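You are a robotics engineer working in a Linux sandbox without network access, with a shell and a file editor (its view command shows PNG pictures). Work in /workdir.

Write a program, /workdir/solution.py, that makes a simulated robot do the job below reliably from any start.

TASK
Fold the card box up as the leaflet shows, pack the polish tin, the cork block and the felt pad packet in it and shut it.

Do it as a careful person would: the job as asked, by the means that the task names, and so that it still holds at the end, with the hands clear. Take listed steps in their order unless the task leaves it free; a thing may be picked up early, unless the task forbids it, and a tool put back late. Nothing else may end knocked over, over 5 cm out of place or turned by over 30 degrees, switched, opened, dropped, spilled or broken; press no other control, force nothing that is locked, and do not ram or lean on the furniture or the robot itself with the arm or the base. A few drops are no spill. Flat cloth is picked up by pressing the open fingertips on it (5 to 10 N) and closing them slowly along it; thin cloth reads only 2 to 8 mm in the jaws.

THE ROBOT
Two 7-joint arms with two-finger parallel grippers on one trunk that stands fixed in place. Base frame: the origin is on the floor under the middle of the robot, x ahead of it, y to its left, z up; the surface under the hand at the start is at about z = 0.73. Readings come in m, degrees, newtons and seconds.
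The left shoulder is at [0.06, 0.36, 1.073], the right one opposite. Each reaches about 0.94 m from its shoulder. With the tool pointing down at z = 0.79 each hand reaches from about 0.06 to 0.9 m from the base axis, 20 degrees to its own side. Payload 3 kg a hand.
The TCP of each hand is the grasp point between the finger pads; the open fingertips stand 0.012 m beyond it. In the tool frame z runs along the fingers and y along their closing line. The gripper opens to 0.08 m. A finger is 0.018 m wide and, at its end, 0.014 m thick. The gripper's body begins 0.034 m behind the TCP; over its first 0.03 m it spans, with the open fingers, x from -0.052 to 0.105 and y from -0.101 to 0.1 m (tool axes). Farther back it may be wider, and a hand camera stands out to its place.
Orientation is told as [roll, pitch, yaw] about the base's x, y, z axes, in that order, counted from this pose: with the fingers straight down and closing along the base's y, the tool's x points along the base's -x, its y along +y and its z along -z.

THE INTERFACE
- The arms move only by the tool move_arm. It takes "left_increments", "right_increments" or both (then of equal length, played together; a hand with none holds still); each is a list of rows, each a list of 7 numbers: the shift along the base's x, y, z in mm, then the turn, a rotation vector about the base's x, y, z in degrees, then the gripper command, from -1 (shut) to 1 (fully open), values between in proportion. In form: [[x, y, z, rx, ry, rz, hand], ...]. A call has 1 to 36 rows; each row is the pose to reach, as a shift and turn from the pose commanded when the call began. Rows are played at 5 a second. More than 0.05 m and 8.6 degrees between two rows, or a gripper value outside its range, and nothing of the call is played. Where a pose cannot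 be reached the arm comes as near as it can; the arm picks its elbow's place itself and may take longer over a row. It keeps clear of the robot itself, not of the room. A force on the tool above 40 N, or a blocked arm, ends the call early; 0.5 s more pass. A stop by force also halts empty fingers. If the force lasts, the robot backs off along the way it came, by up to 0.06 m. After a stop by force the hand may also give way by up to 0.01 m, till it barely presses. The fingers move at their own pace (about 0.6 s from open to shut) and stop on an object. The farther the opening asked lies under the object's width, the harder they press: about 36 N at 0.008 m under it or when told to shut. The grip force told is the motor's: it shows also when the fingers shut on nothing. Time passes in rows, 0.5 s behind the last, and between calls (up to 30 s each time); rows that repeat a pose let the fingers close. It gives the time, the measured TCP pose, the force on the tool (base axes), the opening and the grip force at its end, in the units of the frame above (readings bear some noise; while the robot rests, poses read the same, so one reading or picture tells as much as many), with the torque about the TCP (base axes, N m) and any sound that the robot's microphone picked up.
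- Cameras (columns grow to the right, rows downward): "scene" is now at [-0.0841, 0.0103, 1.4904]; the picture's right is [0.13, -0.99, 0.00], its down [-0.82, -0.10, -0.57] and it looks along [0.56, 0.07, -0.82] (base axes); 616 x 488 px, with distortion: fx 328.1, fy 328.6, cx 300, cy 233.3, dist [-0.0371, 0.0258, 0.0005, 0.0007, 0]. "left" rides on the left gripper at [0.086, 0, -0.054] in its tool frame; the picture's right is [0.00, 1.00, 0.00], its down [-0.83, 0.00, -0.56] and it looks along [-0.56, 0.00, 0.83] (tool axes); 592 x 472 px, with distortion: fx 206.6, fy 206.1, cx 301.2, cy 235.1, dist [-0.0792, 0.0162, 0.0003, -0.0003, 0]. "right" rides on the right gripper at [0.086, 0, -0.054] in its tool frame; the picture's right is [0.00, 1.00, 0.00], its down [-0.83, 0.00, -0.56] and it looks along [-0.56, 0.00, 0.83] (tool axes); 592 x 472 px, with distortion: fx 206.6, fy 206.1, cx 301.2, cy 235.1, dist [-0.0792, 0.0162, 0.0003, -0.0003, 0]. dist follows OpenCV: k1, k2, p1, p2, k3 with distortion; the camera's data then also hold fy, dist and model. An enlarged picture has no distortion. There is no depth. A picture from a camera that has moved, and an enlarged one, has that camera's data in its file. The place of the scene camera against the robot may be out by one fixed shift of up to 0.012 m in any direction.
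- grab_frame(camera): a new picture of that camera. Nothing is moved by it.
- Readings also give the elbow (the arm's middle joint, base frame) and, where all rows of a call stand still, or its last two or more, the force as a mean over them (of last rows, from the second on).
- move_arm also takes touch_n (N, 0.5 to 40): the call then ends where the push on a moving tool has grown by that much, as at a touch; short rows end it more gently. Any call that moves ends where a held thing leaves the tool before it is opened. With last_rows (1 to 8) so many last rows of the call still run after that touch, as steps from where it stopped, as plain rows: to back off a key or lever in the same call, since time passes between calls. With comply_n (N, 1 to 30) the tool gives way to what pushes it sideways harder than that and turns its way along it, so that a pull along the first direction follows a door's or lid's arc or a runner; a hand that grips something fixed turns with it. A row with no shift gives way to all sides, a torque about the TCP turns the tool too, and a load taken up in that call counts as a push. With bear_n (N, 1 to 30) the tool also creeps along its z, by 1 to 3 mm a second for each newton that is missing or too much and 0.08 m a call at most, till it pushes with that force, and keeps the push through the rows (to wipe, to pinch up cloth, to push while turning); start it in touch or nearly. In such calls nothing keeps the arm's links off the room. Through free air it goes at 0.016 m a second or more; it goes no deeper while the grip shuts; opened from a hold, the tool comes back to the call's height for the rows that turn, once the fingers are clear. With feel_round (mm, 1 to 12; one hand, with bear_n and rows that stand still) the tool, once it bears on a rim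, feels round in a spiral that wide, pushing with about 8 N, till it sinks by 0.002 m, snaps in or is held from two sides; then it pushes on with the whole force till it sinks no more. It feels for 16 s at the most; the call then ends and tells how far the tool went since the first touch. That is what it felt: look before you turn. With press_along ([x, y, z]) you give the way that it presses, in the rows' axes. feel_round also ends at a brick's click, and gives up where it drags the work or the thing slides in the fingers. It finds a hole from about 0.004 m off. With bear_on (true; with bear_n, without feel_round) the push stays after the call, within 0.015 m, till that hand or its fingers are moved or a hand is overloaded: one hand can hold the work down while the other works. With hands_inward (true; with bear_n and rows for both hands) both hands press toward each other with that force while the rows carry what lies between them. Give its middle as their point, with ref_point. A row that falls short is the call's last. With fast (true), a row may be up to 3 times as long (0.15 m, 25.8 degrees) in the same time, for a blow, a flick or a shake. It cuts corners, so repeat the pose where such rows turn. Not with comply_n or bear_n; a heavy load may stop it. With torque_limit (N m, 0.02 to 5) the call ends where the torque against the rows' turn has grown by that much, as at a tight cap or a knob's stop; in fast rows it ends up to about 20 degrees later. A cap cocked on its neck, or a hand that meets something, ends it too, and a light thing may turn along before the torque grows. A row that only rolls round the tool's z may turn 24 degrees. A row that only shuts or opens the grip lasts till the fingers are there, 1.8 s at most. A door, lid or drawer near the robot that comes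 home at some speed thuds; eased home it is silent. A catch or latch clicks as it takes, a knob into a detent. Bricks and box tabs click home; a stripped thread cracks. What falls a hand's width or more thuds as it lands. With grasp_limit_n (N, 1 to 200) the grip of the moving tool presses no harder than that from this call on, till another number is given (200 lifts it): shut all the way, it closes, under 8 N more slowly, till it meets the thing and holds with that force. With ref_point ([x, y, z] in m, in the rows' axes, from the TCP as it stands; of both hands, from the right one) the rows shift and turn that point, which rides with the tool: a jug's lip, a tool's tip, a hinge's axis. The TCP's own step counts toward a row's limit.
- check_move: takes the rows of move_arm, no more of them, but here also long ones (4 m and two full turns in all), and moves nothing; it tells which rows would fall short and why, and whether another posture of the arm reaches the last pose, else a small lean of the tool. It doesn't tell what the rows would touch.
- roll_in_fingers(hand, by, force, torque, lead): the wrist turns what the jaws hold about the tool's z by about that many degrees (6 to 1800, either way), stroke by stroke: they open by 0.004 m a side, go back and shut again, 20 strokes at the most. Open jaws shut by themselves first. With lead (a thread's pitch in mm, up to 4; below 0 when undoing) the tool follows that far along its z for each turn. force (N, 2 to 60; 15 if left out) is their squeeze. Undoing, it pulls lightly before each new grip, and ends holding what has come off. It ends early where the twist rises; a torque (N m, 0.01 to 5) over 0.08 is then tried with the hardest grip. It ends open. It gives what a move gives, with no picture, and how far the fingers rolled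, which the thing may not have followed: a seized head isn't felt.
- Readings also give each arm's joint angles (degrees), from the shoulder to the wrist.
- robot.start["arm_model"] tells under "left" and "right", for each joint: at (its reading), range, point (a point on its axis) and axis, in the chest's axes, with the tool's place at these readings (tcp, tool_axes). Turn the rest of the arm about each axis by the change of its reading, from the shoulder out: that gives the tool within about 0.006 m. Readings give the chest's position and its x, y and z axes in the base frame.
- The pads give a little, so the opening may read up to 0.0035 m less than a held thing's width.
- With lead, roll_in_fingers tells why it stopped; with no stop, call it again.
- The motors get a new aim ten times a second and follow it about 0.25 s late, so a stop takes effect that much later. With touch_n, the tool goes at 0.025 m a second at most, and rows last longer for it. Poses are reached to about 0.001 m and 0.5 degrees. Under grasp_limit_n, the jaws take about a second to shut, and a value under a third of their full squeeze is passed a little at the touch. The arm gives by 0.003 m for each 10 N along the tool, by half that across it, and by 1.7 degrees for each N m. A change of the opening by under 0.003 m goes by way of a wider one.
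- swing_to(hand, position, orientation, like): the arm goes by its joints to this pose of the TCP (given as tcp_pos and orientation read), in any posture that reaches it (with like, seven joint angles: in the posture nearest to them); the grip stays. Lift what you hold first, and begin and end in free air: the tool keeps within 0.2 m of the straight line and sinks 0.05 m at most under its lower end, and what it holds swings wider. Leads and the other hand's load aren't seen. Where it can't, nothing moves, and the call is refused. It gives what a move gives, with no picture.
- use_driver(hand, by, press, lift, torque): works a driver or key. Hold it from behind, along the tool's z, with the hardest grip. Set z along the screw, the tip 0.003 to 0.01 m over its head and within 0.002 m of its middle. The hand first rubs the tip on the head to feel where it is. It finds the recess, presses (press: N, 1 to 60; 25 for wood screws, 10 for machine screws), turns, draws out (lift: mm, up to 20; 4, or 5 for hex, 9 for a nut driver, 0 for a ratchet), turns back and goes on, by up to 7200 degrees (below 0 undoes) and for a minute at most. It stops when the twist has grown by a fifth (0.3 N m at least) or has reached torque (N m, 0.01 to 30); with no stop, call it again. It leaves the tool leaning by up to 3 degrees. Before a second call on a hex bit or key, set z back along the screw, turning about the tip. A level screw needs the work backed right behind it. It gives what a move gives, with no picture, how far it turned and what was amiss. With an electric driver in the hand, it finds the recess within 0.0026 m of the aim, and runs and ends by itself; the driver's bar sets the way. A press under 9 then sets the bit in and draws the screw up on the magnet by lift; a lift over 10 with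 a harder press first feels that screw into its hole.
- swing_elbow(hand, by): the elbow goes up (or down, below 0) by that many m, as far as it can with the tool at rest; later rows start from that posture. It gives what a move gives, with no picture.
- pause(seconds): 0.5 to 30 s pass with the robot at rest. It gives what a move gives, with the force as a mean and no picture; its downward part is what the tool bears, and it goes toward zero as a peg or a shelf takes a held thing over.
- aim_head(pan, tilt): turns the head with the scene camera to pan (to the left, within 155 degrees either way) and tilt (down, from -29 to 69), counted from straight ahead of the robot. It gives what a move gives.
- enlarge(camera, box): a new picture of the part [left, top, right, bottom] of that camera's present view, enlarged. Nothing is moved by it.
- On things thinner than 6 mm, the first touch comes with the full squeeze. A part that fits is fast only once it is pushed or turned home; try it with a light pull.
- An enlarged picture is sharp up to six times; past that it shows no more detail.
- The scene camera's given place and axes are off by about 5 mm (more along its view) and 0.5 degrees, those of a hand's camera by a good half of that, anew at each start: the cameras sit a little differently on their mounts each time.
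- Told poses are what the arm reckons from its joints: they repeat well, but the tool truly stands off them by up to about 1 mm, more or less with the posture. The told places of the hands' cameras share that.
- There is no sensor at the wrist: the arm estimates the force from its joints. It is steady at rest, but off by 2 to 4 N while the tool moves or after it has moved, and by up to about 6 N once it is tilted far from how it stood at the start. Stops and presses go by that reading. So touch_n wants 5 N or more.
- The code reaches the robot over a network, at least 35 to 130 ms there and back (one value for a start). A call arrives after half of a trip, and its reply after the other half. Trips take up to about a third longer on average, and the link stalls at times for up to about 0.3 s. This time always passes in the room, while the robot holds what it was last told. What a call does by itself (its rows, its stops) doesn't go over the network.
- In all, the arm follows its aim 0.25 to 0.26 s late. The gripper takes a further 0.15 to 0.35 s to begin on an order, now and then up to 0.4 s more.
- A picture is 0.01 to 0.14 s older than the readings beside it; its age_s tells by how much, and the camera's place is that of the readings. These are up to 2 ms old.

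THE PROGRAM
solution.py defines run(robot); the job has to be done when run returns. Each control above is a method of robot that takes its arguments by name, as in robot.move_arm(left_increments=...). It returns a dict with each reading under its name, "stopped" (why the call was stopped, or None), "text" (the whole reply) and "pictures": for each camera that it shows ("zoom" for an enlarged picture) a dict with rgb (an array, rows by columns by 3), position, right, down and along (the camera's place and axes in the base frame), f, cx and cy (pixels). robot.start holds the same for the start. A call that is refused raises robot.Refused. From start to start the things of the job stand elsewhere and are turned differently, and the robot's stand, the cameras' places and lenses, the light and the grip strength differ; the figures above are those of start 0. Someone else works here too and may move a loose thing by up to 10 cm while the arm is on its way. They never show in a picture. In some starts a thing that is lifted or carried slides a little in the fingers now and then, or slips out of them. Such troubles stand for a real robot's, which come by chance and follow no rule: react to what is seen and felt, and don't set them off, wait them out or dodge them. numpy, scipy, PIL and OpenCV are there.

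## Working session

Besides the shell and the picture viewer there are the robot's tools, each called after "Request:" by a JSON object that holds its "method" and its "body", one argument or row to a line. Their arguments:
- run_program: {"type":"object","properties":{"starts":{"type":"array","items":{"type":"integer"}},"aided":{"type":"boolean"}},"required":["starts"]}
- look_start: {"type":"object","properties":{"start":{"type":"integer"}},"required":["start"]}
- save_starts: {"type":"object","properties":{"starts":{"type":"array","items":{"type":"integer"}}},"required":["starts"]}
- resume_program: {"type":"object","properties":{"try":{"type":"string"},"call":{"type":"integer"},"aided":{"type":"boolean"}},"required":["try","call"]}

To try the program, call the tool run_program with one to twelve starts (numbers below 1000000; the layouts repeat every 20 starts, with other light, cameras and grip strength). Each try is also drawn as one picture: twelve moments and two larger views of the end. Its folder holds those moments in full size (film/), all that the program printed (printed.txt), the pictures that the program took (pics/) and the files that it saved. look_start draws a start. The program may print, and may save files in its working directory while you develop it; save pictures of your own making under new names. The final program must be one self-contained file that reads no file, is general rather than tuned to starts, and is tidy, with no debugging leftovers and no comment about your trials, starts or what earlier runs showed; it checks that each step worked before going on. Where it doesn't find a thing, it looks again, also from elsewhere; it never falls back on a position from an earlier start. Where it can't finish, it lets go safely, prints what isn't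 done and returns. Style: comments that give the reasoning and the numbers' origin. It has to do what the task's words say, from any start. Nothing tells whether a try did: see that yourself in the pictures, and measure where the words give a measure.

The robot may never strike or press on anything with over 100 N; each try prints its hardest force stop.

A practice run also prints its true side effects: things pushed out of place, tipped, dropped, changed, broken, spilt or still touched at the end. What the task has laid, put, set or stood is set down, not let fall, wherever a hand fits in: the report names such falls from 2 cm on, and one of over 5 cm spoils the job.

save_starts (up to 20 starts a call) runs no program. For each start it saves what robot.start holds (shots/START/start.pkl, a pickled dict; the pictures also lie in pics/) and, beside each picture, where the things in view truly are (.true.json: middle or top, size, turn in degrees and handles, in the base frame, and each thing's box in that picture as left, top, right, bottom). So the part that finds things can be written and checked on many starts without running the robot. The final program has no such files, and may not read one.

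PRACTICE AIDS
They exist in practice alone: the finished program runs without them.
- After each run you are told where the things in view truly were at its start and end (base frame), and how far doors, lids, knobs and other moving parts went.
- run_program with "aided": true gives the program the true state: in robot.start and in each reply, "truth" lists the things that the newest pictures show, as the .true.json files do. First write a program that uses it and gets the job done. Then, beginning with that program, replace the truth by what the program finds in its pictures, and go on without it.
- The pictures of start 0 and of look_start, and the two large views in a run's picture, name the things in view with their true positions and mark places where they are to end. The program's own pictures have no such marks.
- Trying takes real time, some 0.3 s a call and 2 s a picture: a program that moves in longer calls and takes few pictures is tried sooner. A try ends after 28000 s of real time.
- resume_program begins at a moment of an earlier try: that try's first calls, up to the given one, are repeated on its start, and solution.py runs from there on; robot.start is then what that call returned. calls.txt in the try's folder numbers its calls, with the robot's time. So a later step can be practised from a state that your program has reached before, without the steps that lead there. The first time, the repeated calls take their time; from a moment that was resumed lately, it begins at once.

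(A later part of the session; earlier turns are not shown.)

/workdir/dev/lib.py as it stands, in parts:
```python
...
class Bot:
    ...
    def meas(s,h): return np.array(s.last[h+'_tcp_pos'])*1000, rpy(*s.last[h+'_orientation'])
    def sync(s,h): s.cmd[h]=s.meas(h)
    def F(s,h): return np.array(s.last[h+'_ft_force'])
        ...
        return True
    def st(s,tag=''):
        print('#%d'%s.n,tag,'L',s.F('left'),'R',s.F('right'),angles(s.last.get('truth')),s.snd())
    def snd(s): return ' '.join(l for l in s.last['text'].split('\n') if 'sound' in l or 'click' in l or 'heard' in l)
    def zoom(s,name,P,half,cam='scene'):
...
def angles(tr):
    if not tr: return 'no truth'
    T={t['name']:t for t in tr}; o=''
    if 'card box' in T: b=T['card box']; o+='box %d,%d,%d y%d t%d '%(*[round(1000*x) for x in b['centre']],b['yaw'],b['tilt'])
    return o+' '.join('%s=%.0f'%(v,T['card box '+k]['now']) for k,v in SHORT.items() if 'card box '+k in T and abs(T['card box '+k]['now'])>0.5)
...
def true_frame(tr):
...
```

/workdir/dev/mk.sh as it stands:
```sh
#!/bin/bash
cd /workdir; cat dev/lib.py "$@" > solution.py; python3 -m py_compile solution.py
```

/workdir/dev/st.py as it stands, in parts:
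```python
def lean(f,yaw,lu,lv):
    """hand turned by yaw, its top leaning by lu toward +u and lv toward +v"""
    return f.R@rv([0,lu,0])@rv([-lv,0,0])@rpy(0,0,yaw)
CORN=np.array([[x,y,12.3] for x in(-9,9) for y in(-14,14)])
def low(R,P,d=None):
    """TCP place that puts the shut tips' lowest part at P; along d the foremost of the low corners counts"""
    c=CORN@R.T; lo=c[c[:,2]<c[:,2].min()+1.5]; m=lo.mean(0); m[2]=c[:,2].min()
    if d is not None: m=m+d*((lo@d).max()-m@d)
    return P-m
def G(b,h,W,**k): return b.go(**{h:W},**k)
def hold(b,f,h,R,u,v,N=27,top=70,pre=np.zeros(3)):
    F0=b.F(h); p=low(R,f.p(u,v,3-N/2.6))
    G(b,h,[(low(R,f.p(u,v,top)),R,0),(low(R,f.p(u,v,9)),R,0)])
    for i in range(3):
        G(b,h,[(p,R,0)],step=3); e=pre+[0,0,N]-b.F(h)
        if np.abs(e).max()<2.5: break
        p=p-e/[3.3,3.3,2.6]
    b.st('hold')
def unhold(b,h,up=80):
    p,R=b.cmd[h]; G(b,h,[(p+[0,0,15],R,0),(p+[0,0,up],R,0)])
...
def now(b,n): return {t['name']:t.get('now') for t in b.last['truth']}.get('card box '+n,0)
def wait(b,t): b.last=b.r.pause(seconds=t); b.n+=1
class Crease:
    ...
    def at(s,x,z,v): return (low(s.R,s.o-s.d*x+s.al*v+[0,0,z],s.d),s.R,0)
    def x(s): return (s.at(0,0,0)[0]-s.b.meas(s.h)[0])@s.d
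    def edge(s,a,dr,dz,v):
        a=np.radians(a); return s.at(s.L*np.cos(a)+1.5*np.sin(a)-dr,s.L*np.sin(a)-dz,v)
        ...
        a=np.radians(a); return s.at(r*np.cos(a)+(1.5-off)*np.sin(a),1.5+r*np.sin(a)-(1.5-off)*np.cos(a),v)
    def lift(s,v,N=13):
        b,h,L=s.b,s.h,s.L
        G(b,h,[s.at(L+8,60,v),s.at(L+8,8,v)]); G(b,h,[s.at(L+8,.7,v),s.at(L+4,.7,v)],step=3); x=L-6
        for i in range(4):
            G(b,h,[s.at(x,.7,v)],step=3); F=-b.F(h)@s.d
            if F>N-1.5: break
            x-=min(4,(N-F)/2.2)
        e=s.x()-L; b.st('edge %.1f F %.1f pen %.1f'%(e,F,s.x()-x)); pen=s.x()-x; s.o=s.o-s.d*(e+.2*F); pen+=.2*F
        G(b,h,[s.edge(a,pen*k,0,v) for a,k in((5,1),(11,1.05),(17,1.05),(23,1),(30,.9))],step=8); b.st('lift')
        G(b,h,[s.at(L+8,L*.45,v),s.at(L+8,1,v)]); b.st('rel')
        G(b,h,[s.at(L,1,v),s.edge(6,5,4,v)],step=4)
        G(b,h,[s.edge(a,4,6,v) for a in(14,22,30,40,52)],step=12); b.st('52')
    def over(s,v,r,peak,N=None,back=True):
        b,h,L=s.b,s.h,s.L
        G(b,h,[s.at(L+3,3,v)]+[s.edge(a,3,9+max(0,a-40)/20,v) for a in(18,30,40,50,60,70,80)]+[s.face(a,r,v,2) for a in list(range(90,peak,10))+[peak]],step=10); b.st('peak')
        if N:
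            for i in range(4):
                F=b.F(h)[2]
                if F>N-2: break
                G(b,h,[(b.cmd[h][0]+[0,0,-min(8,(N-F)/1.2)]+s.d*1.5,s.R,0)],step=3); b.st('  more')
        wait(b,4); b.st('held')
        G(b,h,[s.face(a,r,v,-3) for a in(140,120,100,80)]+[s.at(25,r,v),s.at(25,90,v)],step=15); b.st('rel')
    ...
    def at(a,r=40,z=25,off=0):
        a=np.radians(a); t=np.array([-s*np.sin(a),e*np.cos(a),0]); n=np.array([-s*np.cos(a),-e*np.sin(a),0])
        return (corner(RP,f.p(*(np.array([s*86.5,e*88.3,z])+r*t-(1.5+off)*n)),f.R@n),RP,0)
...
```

Request:
{"method": "resume_program", "body": {
  "try": "015_start18",
  "call": 6,
  "aided": true
}}

```text
start 18: the program ran to its end; ended at 127 s after 57 calls; force stops 0; side effects: care box is still touched; picture: runs/017_start18/film.png
truly, at the start (base frame, m): card box middle [0.617, -0.029, 0.731], turned 1.0 degrees; polish tin middle [0.541, -0.353, 0.74], turned 129.0 degrees; card box inside top [0.617, -0.027, 0.733], turned 1.0 degrees; cork block middle [0.659, -0.32, 0.739], turned 30.0 degrees; felt pad packet middle [0.55, 0.424, 0.74], turned 58.0 degrees; card box lid middle [0.612, 0.198, 0.731], turned to 0.0 degrees (shut 90.0, open 0.0); card box right lid wing middle [0.713, 0.203, 0.731], turned to 0.0 degrees (shut 90.0, open 0.0); card box left lid wing middle [0.511, 0.199, 0.731], turned to 0.0 degrees (shut 90.0, open 0.0); card box back wall middle [0.615, 0.087, 0.731], turned to -0.0 degrees (shut 90.0, open 0.0); card box lid flap middle [0.61, 0.303, 0.731], turned to 0.0 degrees (shut 90.0, open 0.0); card box right back ear middle [0.725, 0.089, 0.731], turned to 0.0 degrees (shut 90.0, open 0.0); card box left back ear middle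 [0.504, 0.084, 0.731], turned to 0.0 degrees (shut 90.0, open 0.0); card box inner wall middle [0.621, -0.199, 0.731], turned to 0.0 degrees (shut 90.0, open 0.0); leaflet middle [0.875, 0.05, 0.863], turned -80.0 degrees; card box wall top middle [0.62, -0.172, 0.731], turned to -0.0 degrees (shut 90.0, open 0.0); card box front wall middle [0.62, -0.144, 0.731], turned to -0.0 degrees (shut 90.0, open 0.0)
truly, at the end (base frame, m): card box middle [0.522, 0.002, 0.731], turned 2.0 degrees; polish tin middle [0.541, -0.353, 0.74], turned 129.0 degrees; card box inside top [0.522, 0.003, 0.733], turned 2.0 degrees; cork block middle [0.659, -0.32, 0.739], turned 30.0 degrees; card box back wall middle [0.518, 0.117, 0.731], turned to 0.2 degrees (shut 90.0, open 0.0); card box left front ear middle [0.467, -0.091, 0.757], turned to 86.0 degrees (shut 90.0, open 0.0); card box left side middle [0.434, -0.002, 0.756], turned to 87.5 degrees (shut 90.0, open 0.0); card box right side middle [0.611, 0.005, 0.756], turned to 83.9 degrees (shut 90.0, open 0.0); card box right back ear middle [0.619, 0.117, 0.754], turned to -26.9 degrees (shut 90.0, open 0.0); card box left back ear middle [0.412, 0.105, 0.755], turned to -43.4 degrees (shut 90.0, open 0.0); card box front wall middle [0.526, -0.114, 0.731], turned to -0.0 degrees (shut 90.0, open 0.0); card box wall top middle [0.527, -0.142, 0.732], turned to 1.1 degrees (shut 90.0, open 0.0); card box inner wall middle [0.528, -0.168, 0.732], turned to 0.0 degrees (shut 90.0, open 0.0); card box right front ear middle [0.585, -0.088, 0.758], turned to 82.6 degrees (shut 90.0, open 0.0); card box lid middle [0.514, 0.228, 0.732], turned to -0.2 degrees (shut 90.0, open 0.0); card box right lid wing middle [0.614, 0.235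, 0.732], turned to 0.0 degrees (shut 90.0, open 0.0)
truly, parts that move: card box lid turns from 90 (shut) to 0 (open) degrees: 0 at the start, -0.3 to 0 on the way, -0.2 at the end; card box right lid wing turns from 90 (shut) to 0 (open) degrees: 0 at the start, 0 to 0 on the way, 0 at the end; card box left lid wing turns from 90 (shut) to 0 (open) degrees: 0 at the start, 0 to 0 on the way, 0 at the end; card box back wall turns from 90 (shut) to 0 (open) degrees: -0 at the start, -0 to 0.3 on the way, 0.2 at the end; card box lid flap turns from 90 (shut) to 0 (open) degrees: 0 at the start, 0 to 0 on the way, 0 at the end; card box right back ear turns from 90 (shut) to 0 (open) degrees: 0 at the start, -59.8 to 0.1 on the way, -26.9 at the end; card box left back ear turns from 90 (shut) to 0 (open) degrees: 0 at the start, -78.9 to 0.1 on the way, -43.4 at the end; card box inner wall turns from 90 (shut) to 0 (open) degrees: 0 at the start, 0 to 0 on the way, 0 at the end
table 22 (call 16)
#16 52 L [ 4.8  0.2 23.2] R [-5.3 -1.2  1.6] box 526,0,731 y3 t0 Ls=48 
#18 peak L [ 4.3 -0.4 23.9] R [-5.6 -3.  16.9] box 526,-1,731 y3 t0 Ls=142 Lfe=-14 Lbe=-14 
#19   more L [ 4.7 -0.6 23.6] R [-3.9 -2.8 21.7] box 526,-1,731 y3 t0 Ls=148 Lfe=-32 Lbe=-31 
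#20   more L [ 4.6 -0.7 23.7] R [-1.7  0.5 17.6] box 526,-1,731 y3 t0 Ls=156 Lfe=-60 Lbe=-60 
#21   more L [ 4.9 -1.4 23. ] R [-5.2 -1.8 26.7] box 526,-1,731 y3 t0 Ls=161 Lfe=-78 Lbe=-78 
#22 held L [ 4.7 -0.1 23.6] R [-5.7 -0.7 28.3] box 526,-1,731 y3 t0 Ls=161 Lfe=-79 Lbe=-79 
#23 rel L [ 4.3  0.2 24.2] R [ 0.8 -0.3  2.4] box 526,-1,731 y3 t0 Ls=94 Lfe=-43 Lbe=-43 
#25 done L [-0.1  0.6  1.2] R [ 0.8 -0.1  3. ] box 523,0,731 y3 t0 Ls=94 Lfe=-43 Lbe=-43 
[523.   0. 730.] 2.862405226111747
#30 hold L [-5.  -0.8 26.4] R [ 1.6 -0.6  0.6] box 523,0,731 y3 t0 Ls=94 Lfe=-43 Lbe=-43 
#34 edge -2.5 F 12.1 pen 3.5 L [-5.8 -1.4 26.7] R [12.1  0.1  3.6] box 523,0,731 y3 t0 Rs=1 Ls=94 Lfe=-43 Lbe=-43 
#35 lift L [-4.4  0.1 26.4] R [ 0.9 -1.2  1.7] box 522,-1,731 y2 t0 Rs=6 Ls=94 Lfe=-43 Lbe=-43 
#36 rel L [-4.3 -0.5 26.4] R [ 0.6 -0.9  2.3] box 522,-1,731 y2 t0 Rs=6 Ls=94 Lfe=-43 Lbe=-43 
#38 52 L [-4.5 -0.8 26. ] R [ 5.5 -1.2  1.2] box 522,-1,731 y2 t0 Rs=50 Ls=94 Lfe=-43 Lbe=-43 
#40 peak L [-4.2 -0.5 26. ] R [ 2.5  0.9 16.7] box 522,-1,731 y2 t0 Rs=140 Ls=94 Rfe=-10 Lfe=-43 Rbe=-10 Lbe=-43 
#41   more L [-3.3 -0.8 25.5] R [-2.  -1.2 24.1] box 522,-1,731 y2 t0 Rs=146 Ls=94 Rfe=-25 Lfe=-43 Rbe=-24 Lbe=-43 
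#42 held L [-3.4 -0.6 25.8] R [-3.8 -0.6 15.6] box 522,-1,731 y2 t0 Rs=155 Ls=94 Rfe=-60 Lfe=-43 Rbe=-60 Lbe=-43 
#43 rel L [-3.6 -0.6 26.1] R [ 1.6 -3.3  1.9] box 522,-1,731 y2 t0 Rs=88 Ls=94 Rfe=-27 Lfe=-43 Rbe=-27 Lbe=-43 
#45 done L [0.2 0.6 0.1] R [ 1.3 -2.7  2. ] box 520,0,731 y2 t0 Rs=88 Ls=94 Rfe=-27 Lfe=-43 Rbe=-27 Lbe=-43 
[520.   0. 730.] 1.6365770416167322
#49 hold L [-1.   0.9 18.6] R [ 1.6 -2.4  1.8] box 521,0,731 y2 t0 Rs=88 Ls=94 Rfe=-27 Rbe=-27 Lbe=-43 
CLEAR hands 12 table 27 (call 51)
#51 ear peak L [-1.3  0.5 18.2] R [ 0.3 -1.4  2.2] box 521,0,731 y2 t0 Rs=84 Ls=94 Rfe=143 Lfe=-43 Rbe=-27 Lbe=-43 
CLEAR hands 12 table 27 (call 53)
#53   rel L [-0.4  0.7 18.1] R [-0.5 -1.4  2.4] box 521,0,731 y2 t0 Rs=84 Ls=94 Rfe=83 Lfe=-43 Rbe=-27 Lbe=-43 
#55 ear peak L [ 2.3  4.3 17.2] R [ 1.1 -0.8  1.7] box 522,2,731 y2 t0 Rs=84 Ls=88 Rfe=83 Lfe=149 Rbe=-27 Lbe=-43 wt=1 
#57   rel L [ 2.5  3.2 17. ] R [ 3.1 -1.6  1.4] box 522,2,731 y2 t0 Rs=84 Ls=88 Rfe=83 Lfe=86 Rbe=-27 Lbe=-43 wt=1
```

```bash
cd /workdir
tail -2 runs/017_start18/calls.txt
sed -i 's/((5,1),(11,1.05),(17,1.05),(23,1),(30,.9))/((5,1.1),(11,1.3),(17,1.45),(23,1.6),(30,1.6))/' dev/st.py
cat > dev/fw.py <<'E'
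def front(b):
    f=true_frame(b.last['truth']); print(f.c,f.yaw)
    H,h='left','right'; RH=lean(f,0,0,16); d=f.R@[0,1,0]
    c=Crease(b,h,lean(f,0,0,0),f.p(0,-91.6,0),d,f.R@[1,0,0],101)
    G(b,h,[c.at(120,100,0)])
    hold(b,f,H,RH,45,60,top=60,pre=d*3)
    G(b,h,[c.at(110,8,0)]); G(b,h,[c.at(110,.7,0),c.at(104,.7,0),c.at(95,.7,0)],step=3); b.st('edge %.1f'%(c.x()-101))
    G(b,h,[c.edge(a,k,0,0) for a,k in((3,6),(8,6),(14,6),(20,6),(26,6),(32,5))],step=8); b.st('lift')
    G(b,h,[c.at(112,45,0),c.at(112,2,0),c.at(100,2,0)]); b.st('rel')
    G(b,h,[c.edge(a,4,10,-28) for a in(10,20,30,40,50,60)],step=12); b.st('60')
    G(b,h,[c.at(110,60,-28)]); b.st('rel')
    roll(b,f,H,h)
def roll(b,f,H,h,U=-28):
    def pose(w,z,lam,g):
        """inner finger's pad edge at (w,z)"""
        R=lean(f,0,0,-lam); l=np.radians(lam); e=np.array([0,np.cos(l),np.sin(l)]); a=np.array([0,np.sin(l),-np.cos(l)])
        return (f.p(*(np.array([U,-91.6+w,z])-e*g/2-a*12.3)),R,g)
    def C(be,r):
        be=np.radians(be); return np.array([0,49.6])+6.8*np.array([np.sin(be/2),np.cos(be/2)])+r*np.array([np.sin(be),np.cos(be)])+1.5*np.array([-np.cos(be),np.sin(be)])
    g=42
    G(b,h,[pose(-115,60,30,g),pose(-110,40,30,g)]); b.st('in')
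    G(b,h,[pose(-85,45,30,g),pose(-60,60,30,g),pose(-35,72,30,g),pose(-12,78,30,g)],step=12); b.st('90'); wait(b,3)
    G(b,h,[pose(5,78,30,g),pose(20,74,30,g),pose(31,66,30,g)],step=6); b.st('b70')
    G(b,h,[pose(35,56,30,g)],step=6); b.st('b90')
    G(b,h,[pose(38,44,20,g)],step=6); b.st('b110')
    G(b,h,[pose(40,34,10,g)],step=6); b.st('b125')
    unhold(b,H); G(b,H,[(b.cmd[H][0]+[0,120,50],b.cmd[H][1],0)]); b.st('unheld')
    G(b,h,[pose(40.5,27,0,g)],step=6); b.st('b130')
    p,R,_=pose(40.5,27,0,g)
    for gg,dz in ((32,3),(22,7),(14,9),(0,9)):
        G(b,h,[(p+[0,0,-dz]-f.R@[0,(g-max(gg,10))/2,0],R,gg)]*5); b.st('g%d %.1f'%(gg,b.last[h+'_grip_width']*1000))
    wait(b,3); b.st('held')
    p=b.cmd[h][0]; G(b,h,[(p,R,40)]*4+[(p+[0,-100,150],R,40)]); b.st('open')
    b.zoom('z1',f.p(0,-40,20),150)
def run(robot):
    b=Bot(robot); b.sync('left'); b.g={'left':-1,'right':-1}
    unhold(b,'left'); front(b)
E
dev/mk.sh dev/st.py dev/fw.py; python3 dev/dry.py 18 | tail
```

```text
62 124.2 s pause
63 126.3 s move_arm
[617. -29. 730.] 1.2811616946420656
CLEAR hands 11 table 40 (call 17)
time 40.3
```

Request:
{"method": "resume_program", "body": {
  "try": "017_start18",
  "call": 63,
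  "aided": true
}}

```text
start 18: the program ran to its end; ended at 179 s after 30 calls; force stops 0; side effects: none; picture: runs/018_start18/film.png
truly, at the start (base frame, m): card box middle [0.617, -0.029, 0.731], turned 1.0 degrees; polish tin middle [0.541, -0.353, 0.74], turned 129.0 degrees; card box inside top [0.617, -0.027, 0.733], turned 1.0 degrees; cork block middle [0.659, -0.32, 0.739], turned 30.0 degrees; felt pad packet middle [0.55, 0.424, 0.74], turned 58.0 degrees; card box lid middle [0.612, 0.198, 0.731], turned to 0.0 degrees (shut 90.0, open 0.0); card box right lid wing middle [0.713, 0.203, 0.731], turned to 0.0 degrees (shut 90.0, open 0.0); card box left lid wing middle [0.511, 0.199, 0.731], turned to 0.0 degrees (shut 90.0, open 0.0); card box back wall middle [0.615, 0.087, 0.731], turned to -0.0 degrees (shut 90.0, open 0.0); card box lid flap middle [0.61, 0.303, 0.731], turned to 0.0 degrees (shut 90.0, open 0.0); card box right back ear middle [0.725, 0.089, 0.731], turned to 0.0 degrees (shut 90.0, open 0.0); card box left back ear middle [0.504, 0.084, 0.731], turned to 0.0 degrees (shut 90.0, open 0.0); card box inner wall middle [0.621, -0.199, 0.731], turned to 0.0 degrees (shut 90.0, open 0.0); leaflet middle [0.875, 0.05, 0.863], turned -80.0 degrees; card box wall top middle [0.62, -0.172, 0.731], turned to -0.0 degrees (shut 90.0, open 0.0); card box front wall middle [0.62, -0.144, 0.731], turned to -0.0 degrees (shut 90.0, open 0.0)
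truly, at the end (base frame, m): card box middle [0.516, 0.002, 0.731], turned 1.0 degrees; polish tin middle [0.541, -0.353, 0.74], turned 129.0 degrees; card box inside top [0.516, 0.004, 0.733], turned 1.0 degrees; cork block middle [0.659, -0.32, 0.739], turned 30.0 degrees; card box right back ear middle [0.616, 0.116, 0.754], turned to -26.9 degrees (shut 90.0, open 0.0); card box back wall middle [0.515, 0.118, 0.732], turned to 0.0 degrees (shut 90.0, open 0.0); card box lid middle [0.514, 0.228, 0.732], turned to -0.0 degrees (shut 90.0, open 0.0); card box right lid wing middle [0.614, 0.233, 0.732], turned to 0.0 degrees (shut 90.0, open 0.0); card box inner wall middle [0.519, -0.168, 0.735], turned to -0.5 degrees (shut 90.0, open 0.0); card box wall top middle [0.518, -0.141, 0.734], turned to -0.7 degrees (shut 90.0, open 0.0); card box left front ear middle [0.459, -0.089, 0.757], turned to 86.2 degrees (shut 90.0, open 0.0); card box left back ear middle [0.409, 0.108, 0.755], turned to -43.3 degrees (shut 90.0, open 0.0); card box front wall middle [0.518, -0.114, 0.733], turned to 3.2 degrees (shut 90.0, open 0.0); card box right front ear middle [0.578, -0.089, 0.758], turned to 82.5 degrees (shut 90.0, open 0.0); card box left lid wing middle [0.413, 0.23, 0.732], turned to 0.0 degrees (shut 90.0, open 0.0); card box right side middle [0.605, 0.003, 0.756], turned to 83.9 degrees (shut 90.0, open 0.0)
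truly, parts that move: card box lid turns from 90 (shut) to 0 (open) degrees: 0 at the start, -0.3 to 0 on the way, -0 at the end; card box right lid wing turns from 90 (shut) to 0 (open) degrees: 0 at the start, 0 to 0 on the way, 0 at the end; card box left lid wing turns from 90 (shut) to 0 (open) degrees: 0 at the start, 0 to 0 on the way, 0 at the end; card box back wall turns from 90 (shut) to 0 (open) degrees: -0 at the start, -0 to 0.3 on the way, 0 at the end; card box lid flap turns from 90 (shut) to 0 (open) degrees: 0 at the start, 0 to 0 on the way, 0 at the end; card box right back ear turns from 90 (shut) to 0 (open) degrees: 0 at the start, -59.8 to 0.1 on the way, -26.9 at the end; card box left back ear turns from 90 (shut) to 0 (open) degrees: 0 at the start, -78.9 to 0.1 on the way, -43.3 at the end; card box inner wall turns from 90 (shut) to 0 (open) degrees: 0 at the start, -0.9 to 0 on the way, -0.5 at the end
[ 0.4  1.2 26.2] R [ 1.9 -1.6  1.2] box 521,1,731 y2 t0 Rs=84 Ls=88 Rfe=82 Lfe=86 Rbe=-27 Lbe=-43 wt=1 
#8 edge -1.6 L [ 0.3  1.3 26.4] R [ 1.5 -9.7  2.5] box 521,1,731 y2 t0 Rs=84 Ls=88 Rfe=82 Lfe=86 Rbe=-27 Lbe=-43 wt=1 
#9 lift L [ 0.6  1.3 25.9] R [ 2.1 -1.3  1.9] box 521,1,731 y2 t0 Rs=84 Ls=88 Rfe=82 Lfe=86 Rbe=-27 Lbe=-43 fw=2 wt=-1 iw=-1 
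#10 rel L [ 0.3  1.  25.8] R [ 0.2 -1.   1.8] box 521,1,731 y2 t0 Rs=84 Ls=88 Rfe=82 Lfe=86 Rbe=-27 Lbe=-43 fw=2 wt=-1 iw=-1 
#11 60 L [-0.6  2.6 26.6] R [ 1.3 -1.9  1.8] box 519,3,731 y1 t0 Rs=84 Ls=88 Rfe=82 Lfe=86 Rbe=-27 Lbe=-43 fw=3 wt=-1 
#12 rel L [-1.5  3.4 28.1] R [-0.2  0.   2.6] box 519,3,731 y1 t0 Rs=84 Ls=88 Rfe=82 Lfe=86 Rbe=-27 Lbe=-43 fw=3 wt=-1 
#13 in L [-1.7  3.6 28.3] R [2.1 0.  3.5] box 519,3,731 y1 t0 Rs=84 Ls=88 Rfe=82 Lfe=86 Rbe=-27 Lbe=-43 fw=3 wt=-1 
#14 90 L [-0.3  2.1 26.7] R [1.  0.2 2.6] box 519,3,731 y1 t0 Rs=84 Ls=88 Rfe=82 Lfe=86 Rbe=-27 Lbe=-43 fw=3 wt=-1 
#16 b70 L [-0.7  2.2 27.5] R [ 0.6 -0.2  3.3] box 519,3,731 y1 t0 Rs=84 Ls=88 Rfe=82 Lfe=86 Rbe=-27 Lbe=-43 fw=3 wt=-1 
#17 b90 L [-0.6  2.1 27.1] R [ 0.6 -0.5  2.6] box 519,3,731 y1 t0 Rs=84 Ls=88 Rfe=82 Lfe=86 Rbe=-27 Lbe=-43 fw=3 wt=-1 
CLEAR hands 10 table 22 (call 18)
#18 b110 L [-0.5  2.1 26.6] R [-0.5 -0.7  3.2] box 519,3,731 y1 t0 Rs=84 Ls=88 Rfe=82 Lfe=86 Rbe=-27 Lbe=-43 fw=3 wt=-1 
CLEAR hands 9 table 22 (call 19)
#19 b125 L [-0.3  1.2 26.7] R [ 2.  -1.5  3.7] box 519,3,731 y1 t0 Rs=84 Ls=88 Rfe=82 Lfe=86 Rbe=-27 Lbe=-43 fw=3 wt=-1 
CLEAR hands 8 table 33 (call 20)
#21 unheld L [-0.5  0.6  1.6] R [ 0.  -2.4  3.9] box 517,2,731 y1 t0 Rs=84 Ls=88 Rfe=82 Lfe=86 Rbe=-27 Lbe=-43 fw=3 wt=-1 
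#22 b130 L [0.1 1.1 1.9] R [ 0.9 -0.8  2.4] box 517,2,731 y1 t0 Rs=84 Ls=88 Rfe=82 Lfe=86 Rbe=-27 Lbe=-43 fw=3 wt=-1 
#23 g32 32.0 L [0.  1.2 1.7] R [ 1.1 -1.   2.9] box 517,2,731 y1 t0 Rs=84 Ls=88 Rfe=82 Lfe=86 Rbe=-27 Lbe=-43 fw=3 wt=-1 
#24 g22 22.0 L [-0.1  1.3  1.4] R [ 1.3 -0.8  2.7] box 517,2,731 y1 t0 Rs=84 Ls=88 Rfe=82 Lfe=86 Rbe=-27 Lbe=-43 fw=3 wt=-1 
#25 g14 14.0 L [-0.3  1.3  1.4] R [ 1.2 -1.6  1.7] box 517,2,731 y1 t0 Rs=84 Ls=88 Rfe=82 Lfe=86 Rbe=-27 Lbe=-43 fw=3 wt=-1 
#26 g0 2.2 L [-0.1  1.2  1.2] R [ 1.1 -1.4  2.2] box 516,2,731 y1 t0 Rs=84 Ls=88 Rfe=82 Lfe=89 Rbe=-27 Lbe=-43 fw=3 wt=-1 
#27 held L [-0.1  1.3  1.1] R [ 1.  -1.4  2.2] box 516,2,731 y1 t0 Rs=84 Ls=88 Rfe=82 Lfe=89 Rbe=-27 Lbe=-43 fw=3 wt=-1 
#28 open L [-0.5  1.4  1.6] R [ 0.6 -1.6  1.4] box 516,2,731 y1 t0 Rs=84 Rfe=82 Lfe=86 Rbe=-27 Lbe=-43 fw=3 wt=-1
```

```bash
cd /workdir; python3 - <<'E'
s=open('dev/st.py').read()
a=s.index('    def lift('); b=s.index('    def over(')
s=s[:a]+'''    def lift(s,v,N=10,top=52,v2=None):
        b,h,L=s.b,s.h,s.L; Z=.5; v2=v if v2 is None else v2
        G(b,h,[s.at(L+8,60,v),s.at(L+8,8,v)]); G(b,h,[s.at(L+8,Z,v),s.at(L+4,Z,v)],step=3); x=L-5
        for i in range(4):
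            G(b,h,[s.at(x,Z,v)],step=3); F=-b.F(h)@s.d
            if F>N-1.5: break
            x-=min(4,(N-F)/2)
        e=s.x()-L; b.st('edge %.1f F %.1f pen %.1f z %.1f'%(e,F,s.x()-x,b.meas(h)[0][2]-s.at(0,0,0)[0][2])); pen=s.x()-x; s.o=s.o-s.d*(e+.2*F); pen+=.2*F
        G(b,h,[s.edge(a,pen+k,0,v) for a,k in((8,1),(16,2),(23,3),(30,3))],step=15); b.st('lift')
        G(b,h,[s.at(L+8,L*.45,v),s.at(L+8,6,v),s.at(L+8,Z,v)]); b.st('rel')
        G(b,h,[s.at(L+2,Z,v),s.at(L-3,Z,v),s.at(L-pen,Z,v),s.at(L-pen,Z,v)]+[s.edge(a,pen*k,dz,v+(v2-v)*(a>45)) for a,k,dz in((10,1,2),(18,1,4),(26,1,5),(34,.9,6),(43,.7,6),(top,.6,6))],step=12); b.st('top')
'''+s[b:]
open('dev/st.py','w').write(s)
s=open('dev/fw.py').read()
a=s.index("    G(b,h,[c.at(110,8,0)])"); b=s.index("    G(b,h,[c.at(110,60,-28)])")
s=s[:a]+"    c.lift(0,N=9,top=62)\n"+s[b:]
s=s.replace("    roll(b,f,H,h)\n","    if now(b,'front wall')>15: roll(b,f,H,h)\n")
open('dev/fw.py','w').write(s)
s=open('dev/lib.py').read()
s=s.replace("""    def st(s,tag=''):
        print('#%d'%s.n,tag,'L',s.F('left'),'R',s.F('right'),angles(s.last.get('truth')),s.snd())""","""    def st(s,tag=''):
        a=angles(s.last.get('truth')).split(); p=getattr(s,'_pa',[]); s._pa=a
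        print('#%d'%s.n,tag,'L%d,%d,%d'%tuple(s.F('left').round()),'R%d,%d,%d'%tuple(s.F('right').round()),*[x for x in a if x not in p],s.snd())""")
open('dev/lib.py','w').write(s)
E
dev/mk.sh dev/st.py dev/fw.py
```

```text
(no output)
```

Request:
{"method": "resume_program", "body": {
  "try": "017_start18",
  "call": 63,
  "aided": true
}}

```text
start 18: the program ran to its end; ended at 148 s after 13 calls; force stops 0; side effects: care box is still touched; picture: runs/019_start18/film.png
truly, at the start (base frame, m): card box middle [0.617, -0.029, 0.731], turned 1.0 degrees; polish tin middle [0.541, -0.353, 0.74], turned 129.0 degrees; card box inside top [0.617, -0.027, 0.733], turned 1.0 degrees; cork block middle [0.659, -0.32, 0.739], turned 30.0 degrees; felt pad packet middle [0.55, 0.424, 0.74], turned 58.0 degrees; card box lid middle [0.612, 0.198, 0.731], turned to 0.0 degrees (shut 90.0, open 0.0); card box right lid wing middle [0.713, 0.203, 0.731], turned to 0.0 degrees (shut 90.0, open 0.0); card box left lid wing middle [0.511, 0.199, 0.731], turned to 0.0 degrees (shut 90.0, open 0.0); card box back wall middle [0.615, 0.087, 0.731], turned to -0.0 degrees (shut 90.0, open 0.0); card box lid flap middle [0.61, 0.303, 0.731], turned to 0.0 degrees (shut 90.0, open 0.0); card box right back ear middle [0.725, 0.089, 0.731], turned to 0.0 degrees (shut 90.0, open 0.0); card box left back ear middle [0.504, 0.084, 0.731], turned to 0.0 degrees (shut 90.0, open 0.0); card box inner wall middle [0.621, -0.199, 0.731], turned to 0.0 degrees (shut 90.0, open 0.0); leaflet middle [0.875, 0.05, 0.863], turned -80.0 degrees; card box wall top middle [0.62, -0.172, 0.731], turned to -0.0 degrees (shut 90.0, open 0.0); card box front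 wall middle [0.62, -0.144, 0.731], turned to -0.0 degrees (shut 90.0, open 0.0)
truly, at the end (base frame, m): card box middle [0.521, 0.002, 0.731], turned 2.0 degrees; polish tin middle [0.541, -0.353, 0.74], turned 129.0 degrees; card box inside top [0.521, 0.003, 0.733], turned 2.0 degrees; cork block middle [0.659, -0.32, 0.739], turned 30.0 degrees; card box right side middle [0.61, 0.005, 0.755], turned to 83.9 degrees (shut 90.0, open 0.0); card box inner wall middle [0.527, -0.167, 0.748], turned to -1.4 degrees (shut 90.0, open 0.0); card box back wall middle [0.517, 0.117, 0.732], turned to 0.3 degrees (shut 90.0, open 0.0); card box right back ear middle [0.619, 0.117, 0.754], turned to -26.9 degrees (shut 90.0, open 0.0); card box wall top middle [0.526, -0.141, 0.742], turned to 3.5 degrees (shut 90.0, open 0.0); card box front wall middle [0.525, -0.114, 0.736], turned to 11.0 degrees (shut 90.0, open 0.0); card box left front ear middle [0.466, -0.091, 0.757], turned to 86.0 degrees (shut 90.0, open 0.0); card box left side middle [0.434, -0.002, 0.756], turned to 87.5 degrees (shut 90.0, open 0.0); card box right front ear middle [0.585, -0.088, 0.758], turned to 82.5 degrees (shut 90.0, open 0.0); card box left back ear middle [0.412, 0.106, 0.755], turned to -43.4 degrees (shut 90.0, open 0.0); card box lid middle [0.513, 0.228, 0.732], turned to -0.2 degrees (shut 90.0, open 0.0); card box right lid wing middle [0.614, 0.234, 0.732], turned to 0.0 degrees (shut 90.0, open 0.0)
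truly, parts that move: card box lid turns from 90 (shut) to 0 (open) degrees: 0 at the start, -0.2 to 0 on the way, -0.2 at the end; card box right lid wing turns from 90 (shut) to 0 (open) degrees: 0 at the start, 0 to 0 on the way, 0 at the end; card box left lid wing turns from 90 (shut) to 0 (open) degrees: 0 at the start, 0 to 0 on the way, 0 at the end; card box back wall turns from 90 (shut) to 0 (open) degrees: -0 at the start, -0 to 0.3 on the way, 0.3 at the end; card box lid flap turns from 90 (shut) to 0 (open) degrees: 0 at the start, 0 to 0 on the way, 0 at the end; card box right back ear turns from 90 (shut) to 0 (open) degrees: 0 at the start, -26.9 to 0 on the way, -26.9 at the end; card box left back ear turns from 90 (shut) to 0 (open) degrees: 0 at the start, -43.4 to 0 on the way, -43.4 at the end; card box inner wall turns from 90 (shut) to 0 (open) degrees: 0 at the start, -1.4 to 13.8 on the way, -1.4 at the end
[520.   1. 730.] 2.045408488887233
#6 hold L0,1,26 R2,-2,1 box 522,1,731 y2 t0 Rs=84 Ls=88 Rfe=82 Lfe=86 Rbe=-27 Lbe=-43 wt=1 
#9 edge -1.4 F 9.3 pen 3.6 z 0.7 L0,1,26 R2,-9,4 
#10 lift L0,1,26 R2,-6,2 521,1,731 fw=16 wt=16 iw=14 
#11 rel L-1,1,26 R1,-1,2 fw=1 iw=-1 
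#12 top L0,1,26 R0,-2,2 521,2,731 fw=11 wt=4 
#13 rel L0,1,26 R1,0,3
```

```bash
cd /workdir; python3 - <<'E'
s=open('dev/st.py').read()
s=s.replace("def lift(s,v,N=10,top=52,v2=None):","def lift(s,v,N=10,path=None):").replace("; v2=v if v2 is None else v2","")
a=s.index("+[s.edge(a,pen*k,dz,v+"); b=s.index(",step=12); b.st('top')")
s=s[:a]+"+(path(pen) if path else [s.edge(a,pen*k,dz,v) for a,k,dz in((10,1,2),(18,1,4),(26,1,5),(34,.9,6),(43,.7,6),(52,.6,6))])"+s[b:]
s=s.replace("step=15); b.st('lift')","step=15); b.st('lift'); G(b,h,[b.cmd[h]]*5)")
open('dev/st.py','w').write(s)
s=open('dev/fw.py').read()
s=s.replace("    c.lift(0,N=9,top=62)\n    G(b,h,[c.at(110,60,-28)]); b.st('rel')\n","""    def cp(a,r,lam,U=0):
        R=lean(f,0,0,-lam); a=np.radians(a); P=c.o+c.al*U-d*r*np.cos(a)+[0,0,r*np.sin(a)]
        k=CORN@R.T; k=k[np.argsort(k@d)[2:]].mean(0); return (P-k,R,0)
    c.lift(0,N=9,path=lambda pen:[c.edge(8,pen+1,3,0),cp(16,90,7),cp(26,87,14),cp(38,83,22,-10),cp(50,80,30,-20),cp(65,78,30,-28),cp(80,78,30,-28),cp(92,78,30,-28)])
    wait(b,3); b.st('held')
    G(b,h,[cp(70,80,30,-28),cp(45,85,30,-28),cp(30,115,30,-28)],step=20); b.st('rel')
""")
s=s.replace("G(b,h,[pose(-115,60,30,g),pose(-110,40,30,g)])","G(b,h,[pose(-105,55,30,g)]*3)").replace("[pose(-85,45,30,g),pose(-60,60,30,g),","[pose(-60,60,30,g),").replace("b.st('90'); wait(b,3)","b.st('90')")
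open('dev/fw.py','w').write(s)
E
dev/mk.sh dev/st.py dev/fw.py
```

```text
(no output)
```

Request:
{"method": "resume_program", "body": {
  "try": "017_start18",
  "call": 63,
  "aided": true
}}

```text
start 18: the program ran to its end; ended at 180 s after 31 calls; force stops 0; side effects: none; picture: runs/020_start18/film.png
truly, at the start (base frame, m): card box middle [0.617, -0.029, 0.731], turned 1.0 degrees; polish tin middle [0.541, -0.353, 0.74], turned 129.0 degrees; card box inside top [0.617, -0.027, 0.733], turned 1.0 degrees; cork block middle [0.659, -0.32, 0.739], turned 30.0 degrees; felt pad packet middle [0.55, 0.424, 0.74], turned 58.0 degrees; card box lid middle [0.612, 0.198, 0.731], turned to 0.0 degrees (shut 90.0, open 0.0); card box right lid wing middle [0.713, 0.203, 0.731], turned to 0.0 degrees (shut 90.0, open 0.0); card box left lid wing middle [0.511, 0.199, 0.731], turned to 0.0 degrees (shut 90.0, open 0.0); card box back wall middle [0.615, 0.087, 0.731], turned to -0.0 degrees (shut 90.0, open 0.0); card box lid flap middle [0.61, 0.303, 0.731], turned to 0.0 degrees (shut 90.0, open 0.0); card box right back ear middle [0.725, 0.089, 0.731], turned to 0.0 degrees (shut 90.0, open 0.0); card box left back ear middle [0.504, 0.084, 0.731], turned to 0.0 degrees (shut 90.0, open 0.0); card box inner wall middle [0.621, -0.199, 0.731], turned to 0.0 degrees (shut 90.0, open 0.0); leaflet middle [0.875, 0.05, 0.863], turned -80.0 degrees; card box wall top middle [0.62, -0.172, 0.731], turned to -0.0 degrees (shut 90.0, open 0.0); card box front wall middle [0.62, -0.144, 0.731], turned to -0.0 degrees (shut 90.0, open 0.0)
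truly, at the end (base frame, m): card box middle [0.521, -0.035, 0.732], turned 3.0 degrees; polish tin middle [0.541, -0.353, 0.74], turned 129.0 degrees; card box inside top [0.521, -0.034, 0.733], turned 3.0 degrees; cork block middle [0.659, -0.32, 0.739], turned 30.0 degrees; card box inner wall middle [0.525, -0.133, 0.786], turned to 46.4 degrees (shut 90.0, open 0.0); card box lid middle [0.511, 0.191, 0.731], turned to 0.0 degrees (shut 90.0, open 0.0); card box right lid wing middle [0.611, 0.198, 0.732], turned to 0.0 degrees (shut 90.0, open 0.0); card box wall top middle [0.526, -0.155, 0.773], turned to 56.8 degrees (shut 90.0, open 0.0); card box right back ear middle [0.615, 0.081, 0.755], turned to -26.9 degrees (shut 90.0, open 0.0); card box back wall middle [0.516, 0.08, 0.732], turned to -0.0 degrees (shut 90.0, open 0.0); card box left front ear middle [0.468, -0.127, 0.755], turned to 87.7 degrees (shut 90.0, open 0.0); card box front wall middle [0.525, -0.142, 0.751], turned to 51.8 degrees (shut 90.0, open 0.0); card box lid flap middle [0.506, 0.297, 0.732], turned to 0.0 degrees (shut 90.0, open 0.0); card box right front ear middle [0.583, -0.123, 0.756], turned to 85.9 degrees (shut 90.0, open 0.0); card box left lid wing middle [0.41, 0.19, 0.732], turned to 0.0 degrees (shut 90.0, open 0.0); card box left back ear middle [0.411, 0.068, 0.756], turned to -43.2 degrees (shut 90.0, open 0.0)
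truly, parts that move: card box lid turns from 90 (shut) to 0 (open) degrees: 0 at the start, -0.3 to 0 on the way, 0 at the end; card box right lid wing turns from 90 (shut) to 0 (open) degrees: 0 at the start, 0 to 0 on the way, 0 at the end; card box left lid wing turns from 90 (shut) to 0 (open) degrees: 0 at the start, 0 to 0 on the way, 0 at the end; card box back wall turns from 90 (shut) to 0 (open) degrees: -0 at the start, -0 to 0.3 on the way, -0 at the end; card box lid flap turns from 90 (shut) to 0 (open) degrees: 0 at the start, 0 to 0 on the way, 0 at the end; card box right back ear turns from 90 (shut) to 0 (open) degrees: 0 at the start, -26.9 to 0 on the way, -26.9 at the end; card box left back ear turns from 90 (shut) to 0 (open) degrees: 0 at the start, -43.4 to 0 on the way, -43.2 at the end; card box inner wall turns from 90 (shut) to 0 (open) degrees: 0 at the start, -1 to 77.1 on the way, 46.4 at the end
[520.   1. 730.] 2.045408488887233
#5 hold L-1,2,27 R2,-1,2 box 521,1,731 y2 t0 Rs=84 Ls=88 Rfe=82 Lfe=86 Rbe=-27 Lbe=-43 wt=1 
#8 edge -1.3 F 8.9 pen 3.7 z 0.5 L0,1,26 R1,-9,2 
#9 lift L1,2,26 R2,-9,5 fw=17 wt=16 iw=14 
#11 rel L0,2,26 R0,-1,3 fw=2 wt=1 iw=-1 
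#12 top L0,2,28 R2,-2,8 521,2,731 Rs=83 Rfe=87 Lfe=88 fw=76 wt=28 iw=12 
#13 held L1,2,26 R2,-2,7 
#14 rel L0,3,27 R1,-1,2 Rfe=83 Lfe=86 fw=40 wt=13 iw=5 
#15 in L1,2,26 R0,0,1 
#16 90 L1,2,26 R0,-2,2 Rfe=88 Lfe=89 fw=81 wt=17 iw=6 
#17 b70 L0,2,26 R1,-4,7 Ls=87 Rfe=96 Lfe=102 fw=91 wt=47 iw=15 
#18 b90 L0,2,27 R0,-3,7 Rs=84 Rfe=99 wt=65 
CLEAR hands 10 table 22 (call 19)
#19 b110 L0,1,26 R0,-1,7 Rs=88 Ls=88 Rfe=95 Lfe=95 wt=82 iw=16 
CLEAR hands 10 table 22 (call 20)
#20 b125 L0,1,26 R0,-2,6 Rs=90 Ls=90 Rfe=93 Lfe=93 wt=97 iw=15 
CLEAR hands 8 table 33 (call 21)
#22 unheld L1,2,2 R0,-2,7 521,1,731 Rfe=91 Lfe=91 fw=90 wt=98 
#23 b130 L1,2,2 R1,-1,6 Rfe=90 iw=23 
#24 g32 33.6 L1,2,2 R1,-1,6 521,0,731 Lfe=90 iw=35 
#25 g22 22.8 L1,2,1 R1,0,3 iw=56 
#26 g14 19.4 L1,2,1 R0,-1,8 522,0,731 fw=89 wt=94 iw=66 
#27 g0 18.4 L1,2,1 R0,0,10 522,-1,731 fw=90 wt=88 iw=73 
#28 held L1,2,1 R0,0,8 wt=85 iw=77 
#29 open L0,2,1 R2,-1,1 521,-35,732 y3 Rfe=86 Lfe=88 fw=52 wt=57 iw=46
```

```bash
cd /workdir; cat > dev/e6.py <<'E'
def run(robot):
    b=Bot(robot); b.g={'left':-1,'right':42/40-1}; f=true_frame(b.last['truth']); h='right'; U=-28; g=42
    def pose(w,z,lam,g):
        R=lean(f,0,0,-lam); l=np.radians(lam); e=np.array([0,np.cos(l),np.sin(l)]); a=np.array([0,np.sin(l),-np.cos(l)])
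        return (f.p(*(np.array([U,-91.6+w,z])-e*g/2-a*12.3)),R,g)
    def rep(t): b.st('%s w=%.1f gf=%.0f'%(t,b.last[h+'_grip_width']*1000,b.last[h+'_grasp_force']))
    G(b,h,[pose(40.5,25,0,g),pose(40.5,5,0,g)],step=6); rep('down')
    p,R,_=pose(40.5,5,0,g)
    for gg in (30,20,0):
        G(b,h,[(p-f.R@[0,(g-max(gg,14))/2,0],R,gg)]*5); rep('g%d'%gg)
    wait(b,2); rep('held')
    if b.last[h+'_grip_width']>.012:
      for lam in (8,16,0):
        q=pose(12,5+lam/4,lam,14); G(b,h,[(q[0],q[1],0)]*3,turn=3); rep('lam%d'%lam)
    wait(b,3); rep('held')
    p,R=b.cmd[h]; G(b,h,[(p,R,24)]*6); rep('open')
    G(b,h,[(p+[0,0,70],R,24),(p+[0,-100,150],R,24)]); rep('up')
    b.zoom('z1',f.p(0,-40,20),150)
E
dev/mk.sh dev/st.py dev/e6.py; sed -n 84,86p runs/020_start18/calls.txt
```

```text
84 163.2 s move_arm
85 164.8 s move_arm
86 165.8 s move_arm
```

Request:
{"method": "resume_program", "body": {
  "try": "020_start18",
  "call": 86,
  "aided": true
}}

```text
start 18: the program ran to its end; ended at 189 s after 13 calls; force stops 0; side effects: none; picture: runs/021_start18/film.png
truly, at the start (base frame, m): card box middle [0.617, -0.029, 0.731], turned 1.0 degrees; polish tin middle [0.541, -0.353, 0.74], turned 129.0 degrees; card box inside top [0.617, -0.027, 0.733], turned 1.0 degrees; cork block middle [0.659, -0.32, 0.739], turned 30.0 degrees; felt pad packet middle [0.55, 0.424, 0.74], turned 58.0 degrees; card box lid middle [0.612, 0.198, 0.731], turned to 0.0 degrees (shut 90.0, open 0.0); card box right lid wing middle [0.713, 0.203, 0.731], turned to 0.0 degrees (shut 90.0, open 0.0); card box left lid wing middle [0.511, 0.199, 0.731], turned to 0.0 degrees (shut 90.0, open 0.0); card box back wall middle [0.615, 0.087, 0.731], turned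 to -0.0 degrees (shut 90.0, open 0.0); card box lid flap middle [0.61, 0.303, 0.731], turned to 0.0 degrees (shut 90.0, open 0.0); card box right back ear middle [0.725, 0.089, 0.731], turned to 0.0 degrees (shut 90.0, open 0.0); card box left back ear middle [0.504, 0.084, 0.731], turned to 0.0 degrees (shut 90.0, open 0.0); card box inner wall middle [0.621, -0.199, 0.731], turned to 0.0 degrees (shut 90.0, open 0.0); leaflet middle [0.875, 0.05, 0.863], turned -80.0 degrees; card box wall top middle [0.62, -0.172, 0.731], turned to -0.0 degrees (shut 90.0, open 0.0); card box front wall middle [0.62, -0.144, 0.731], turned to -0.0 degrees (shut 90.0, open 0.0)
truly, at the end (base frame, m): card box middle [0.522, 0.003, 0.732], turned 2.0 degrees; polish tin middle [0.541, -0.353, 0.74], turned 129.0 degrees; card box inside top [0.522, 0.004, 0.733], turned 2.0 degrees; cork block middle [0.659, -0.32, 0.739], turned 30.0 degrees; card box right back ear middle [0.617, 0.118, 0.755], turned to -26.9 degrees (shut 90.0, open 0.0); card box back wall middle [0.518, 0.118, 0.732], turned to -0.0 degrees (shut 90.0, open 0.0); card box lid middle [0.515, 0.229, 0.731], turned to 0.0 degrees (shut 90.0, open 0.0); card box wall top middle [0.525, -0.086, 0.78], turned to 76.7 degrees (shut 90.0, open 0.0); card box right lid wing middle [0.616, 0.235, 0.732], turned to 0.0 degrees (shut 90.0, open 0.0); card box front wall middle [0.525, -0.089, 0.756], turned to 89.6 degrees (shut 90.0, open 0.0); card box left front ear middle [0.468, -0.087, 0.755], turned to 89.6 degrees (shut 90.0, open 0.0); card box inner wall middle [0.524, -0.082, 0.757], turned to 102.3 degrees (shut 90.0, open 0.0); card box left back ear middle [0.414, 0.107, 0.756], turned to -43.0 degrees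 (shut 90.0, open 0.0); card box right front ear middle [0.582, -0.084, 0.756], turned to 89.6 degrees (shut 90.0, open 0.0); card box left lid wing middle [0.414, 0.229, 0.732], turned to 0.0 degrees (shut 90.0, open 0.0); card box right side middle [0.608, 0.005, 0.756], turned to 90.0 degrees (shut 90.0, open 0.0)
truly, parts that move: card box lid turns from 90 (shut) to 0 (open) degrees: 0 at the start, -1.1 to 0 on the way, 0 at the end; card box right lid wing turns from 90 (shut) to 0 (open) degrees: 0 at the start, 0 to 0 on the way, 0 at the end; card box left lid wing turns from 90 (shut) to 0 (open) degrees: 0 at the start, 0 to 0 on the way, 0 at the end; card box back wall turns from 90 (shut) to 0 (open) degrees: -0 at the start, -2.1 to 0.3 on the way, -0 at the end; card box lid flap turns from 90 (shut) to 0 (open) degrees: 0 at the start, 0 to 0 on the way, 0 at the end; card box right back ear turns from 90 (shut) to 0 (open) degrees: 0 at the start, -26.9 to 0 on the way, -26.9 at the end; card box left back ear turns from 90 (shut) to 0 (open) degrees: 0 at the start, -43.4 to 0 on the way, -43 at the end; card box inner wall turns from 90 (shut) to 0 (open) degrees: 0 at the start, -1 to 108.1 on the way, 102.3 at the end
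#1 down w=43.2 gf=3 L1,2,2 R1,-2,6 box 522,0,731 y2 t0 Rs=90 Ls=90 Rfe=90 Lfe=90 Rbe=-27 Lbe=-43 fw=90 wt=98 iw=38 
#2 g30 w=30.4 gf=3 L1,2,2 R2,0,2 522,1,731 wt=97 iw=58 
#3 g20 w=23.8 gf=17 L1,2,2 R1,-2,5 522,0,731 fw=89 wt=89 iw=73 
#4 g0 w=22.4 gf=31 L0,2,2 R1,-2,4 521,-2,732 wt=86 iw=78 
#5 held w=21.0 gf=33 L1,2,1 R0,-3,10 wt=83 iw=82 
#6 lam8 w=18.4 gf=35 L0,2,2 R0,-2,6 521,-2,740 t5 wt=79 iw=88 bw=-2 lid=-1 
#7 lam16 w=17.8 gf=32 L0,2,2 R1,-1,6 521,-2,752 t13 wt=78 iw=90 
#8 lam0 w=9.0 gf=36 L0,2,1 R1,-2,12 522,3,731 t0 Lbe=-43 fw=90 wt=72 iw=108 
#9 held w=9.0 gf=36 L0,2,2 R2,-2,11 wt=73 iw=107 
#10 open w=24.0 gf=0 L0,2,1 R1,0,2 522,3,732 wt=77 iw=102 
#11 up w=24.0 gf=0 L0,2,1 R2,-1,3
```

```bash
cd /workdir
python3 - <<'E'
s=open('/workdir/dev/e6.py').read()
a=s.index("    G(b,h,[pose(40.5,25")
s=s[:a]+'''    G(b,h,[pose(40.5,25,0,g),pose(40.5,6,0,g)],step=6); rep('down')
    LAM=-18
    q=pose(30,5,-8,30); G(b,h,[q]*4); rep('g30')
    q=pose(20,4.5,LAM,26); G(b,h,[q]*4); rep('g26')
    q=pose(12,4.5,LAM,18)
    for i in range(5):
        G(b,h,[(q[0],q[1],0)]*3); rep('shut')
        if i==0: print(b.last['text'])
    q=pose(8.3,6,0,9.8); G(b,h,[(q[0],q[1],0)]*3); rep('upright')
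    p,R=b.cmd[h]; G(b,h,[(p,R,24)]*6); rep('open')
    G(b,h,[(p+[0,0,60],R,24)]); f=true_frame(b.last['truth'])
    G(b,h,[(low(R,f.p(0,-88,60)),R,0)]*4+[(low(R,f.p(0,-88,54)),R,0)]); G(b,h,[(low(R,f.p(0,-88,43)),R,0)],step=3); rep('press'); wait(b,3)
    G(b,h,[(low(R,f.p(0,-88,70)),R,0),(p+[0,-100,150],R,0)]); rep('up')
'''
open('/workdir/dev/e6.py','w').write(s)
E
dev/mk.sh dev/st.py dev/e6.py
```

```text
(no output)
```

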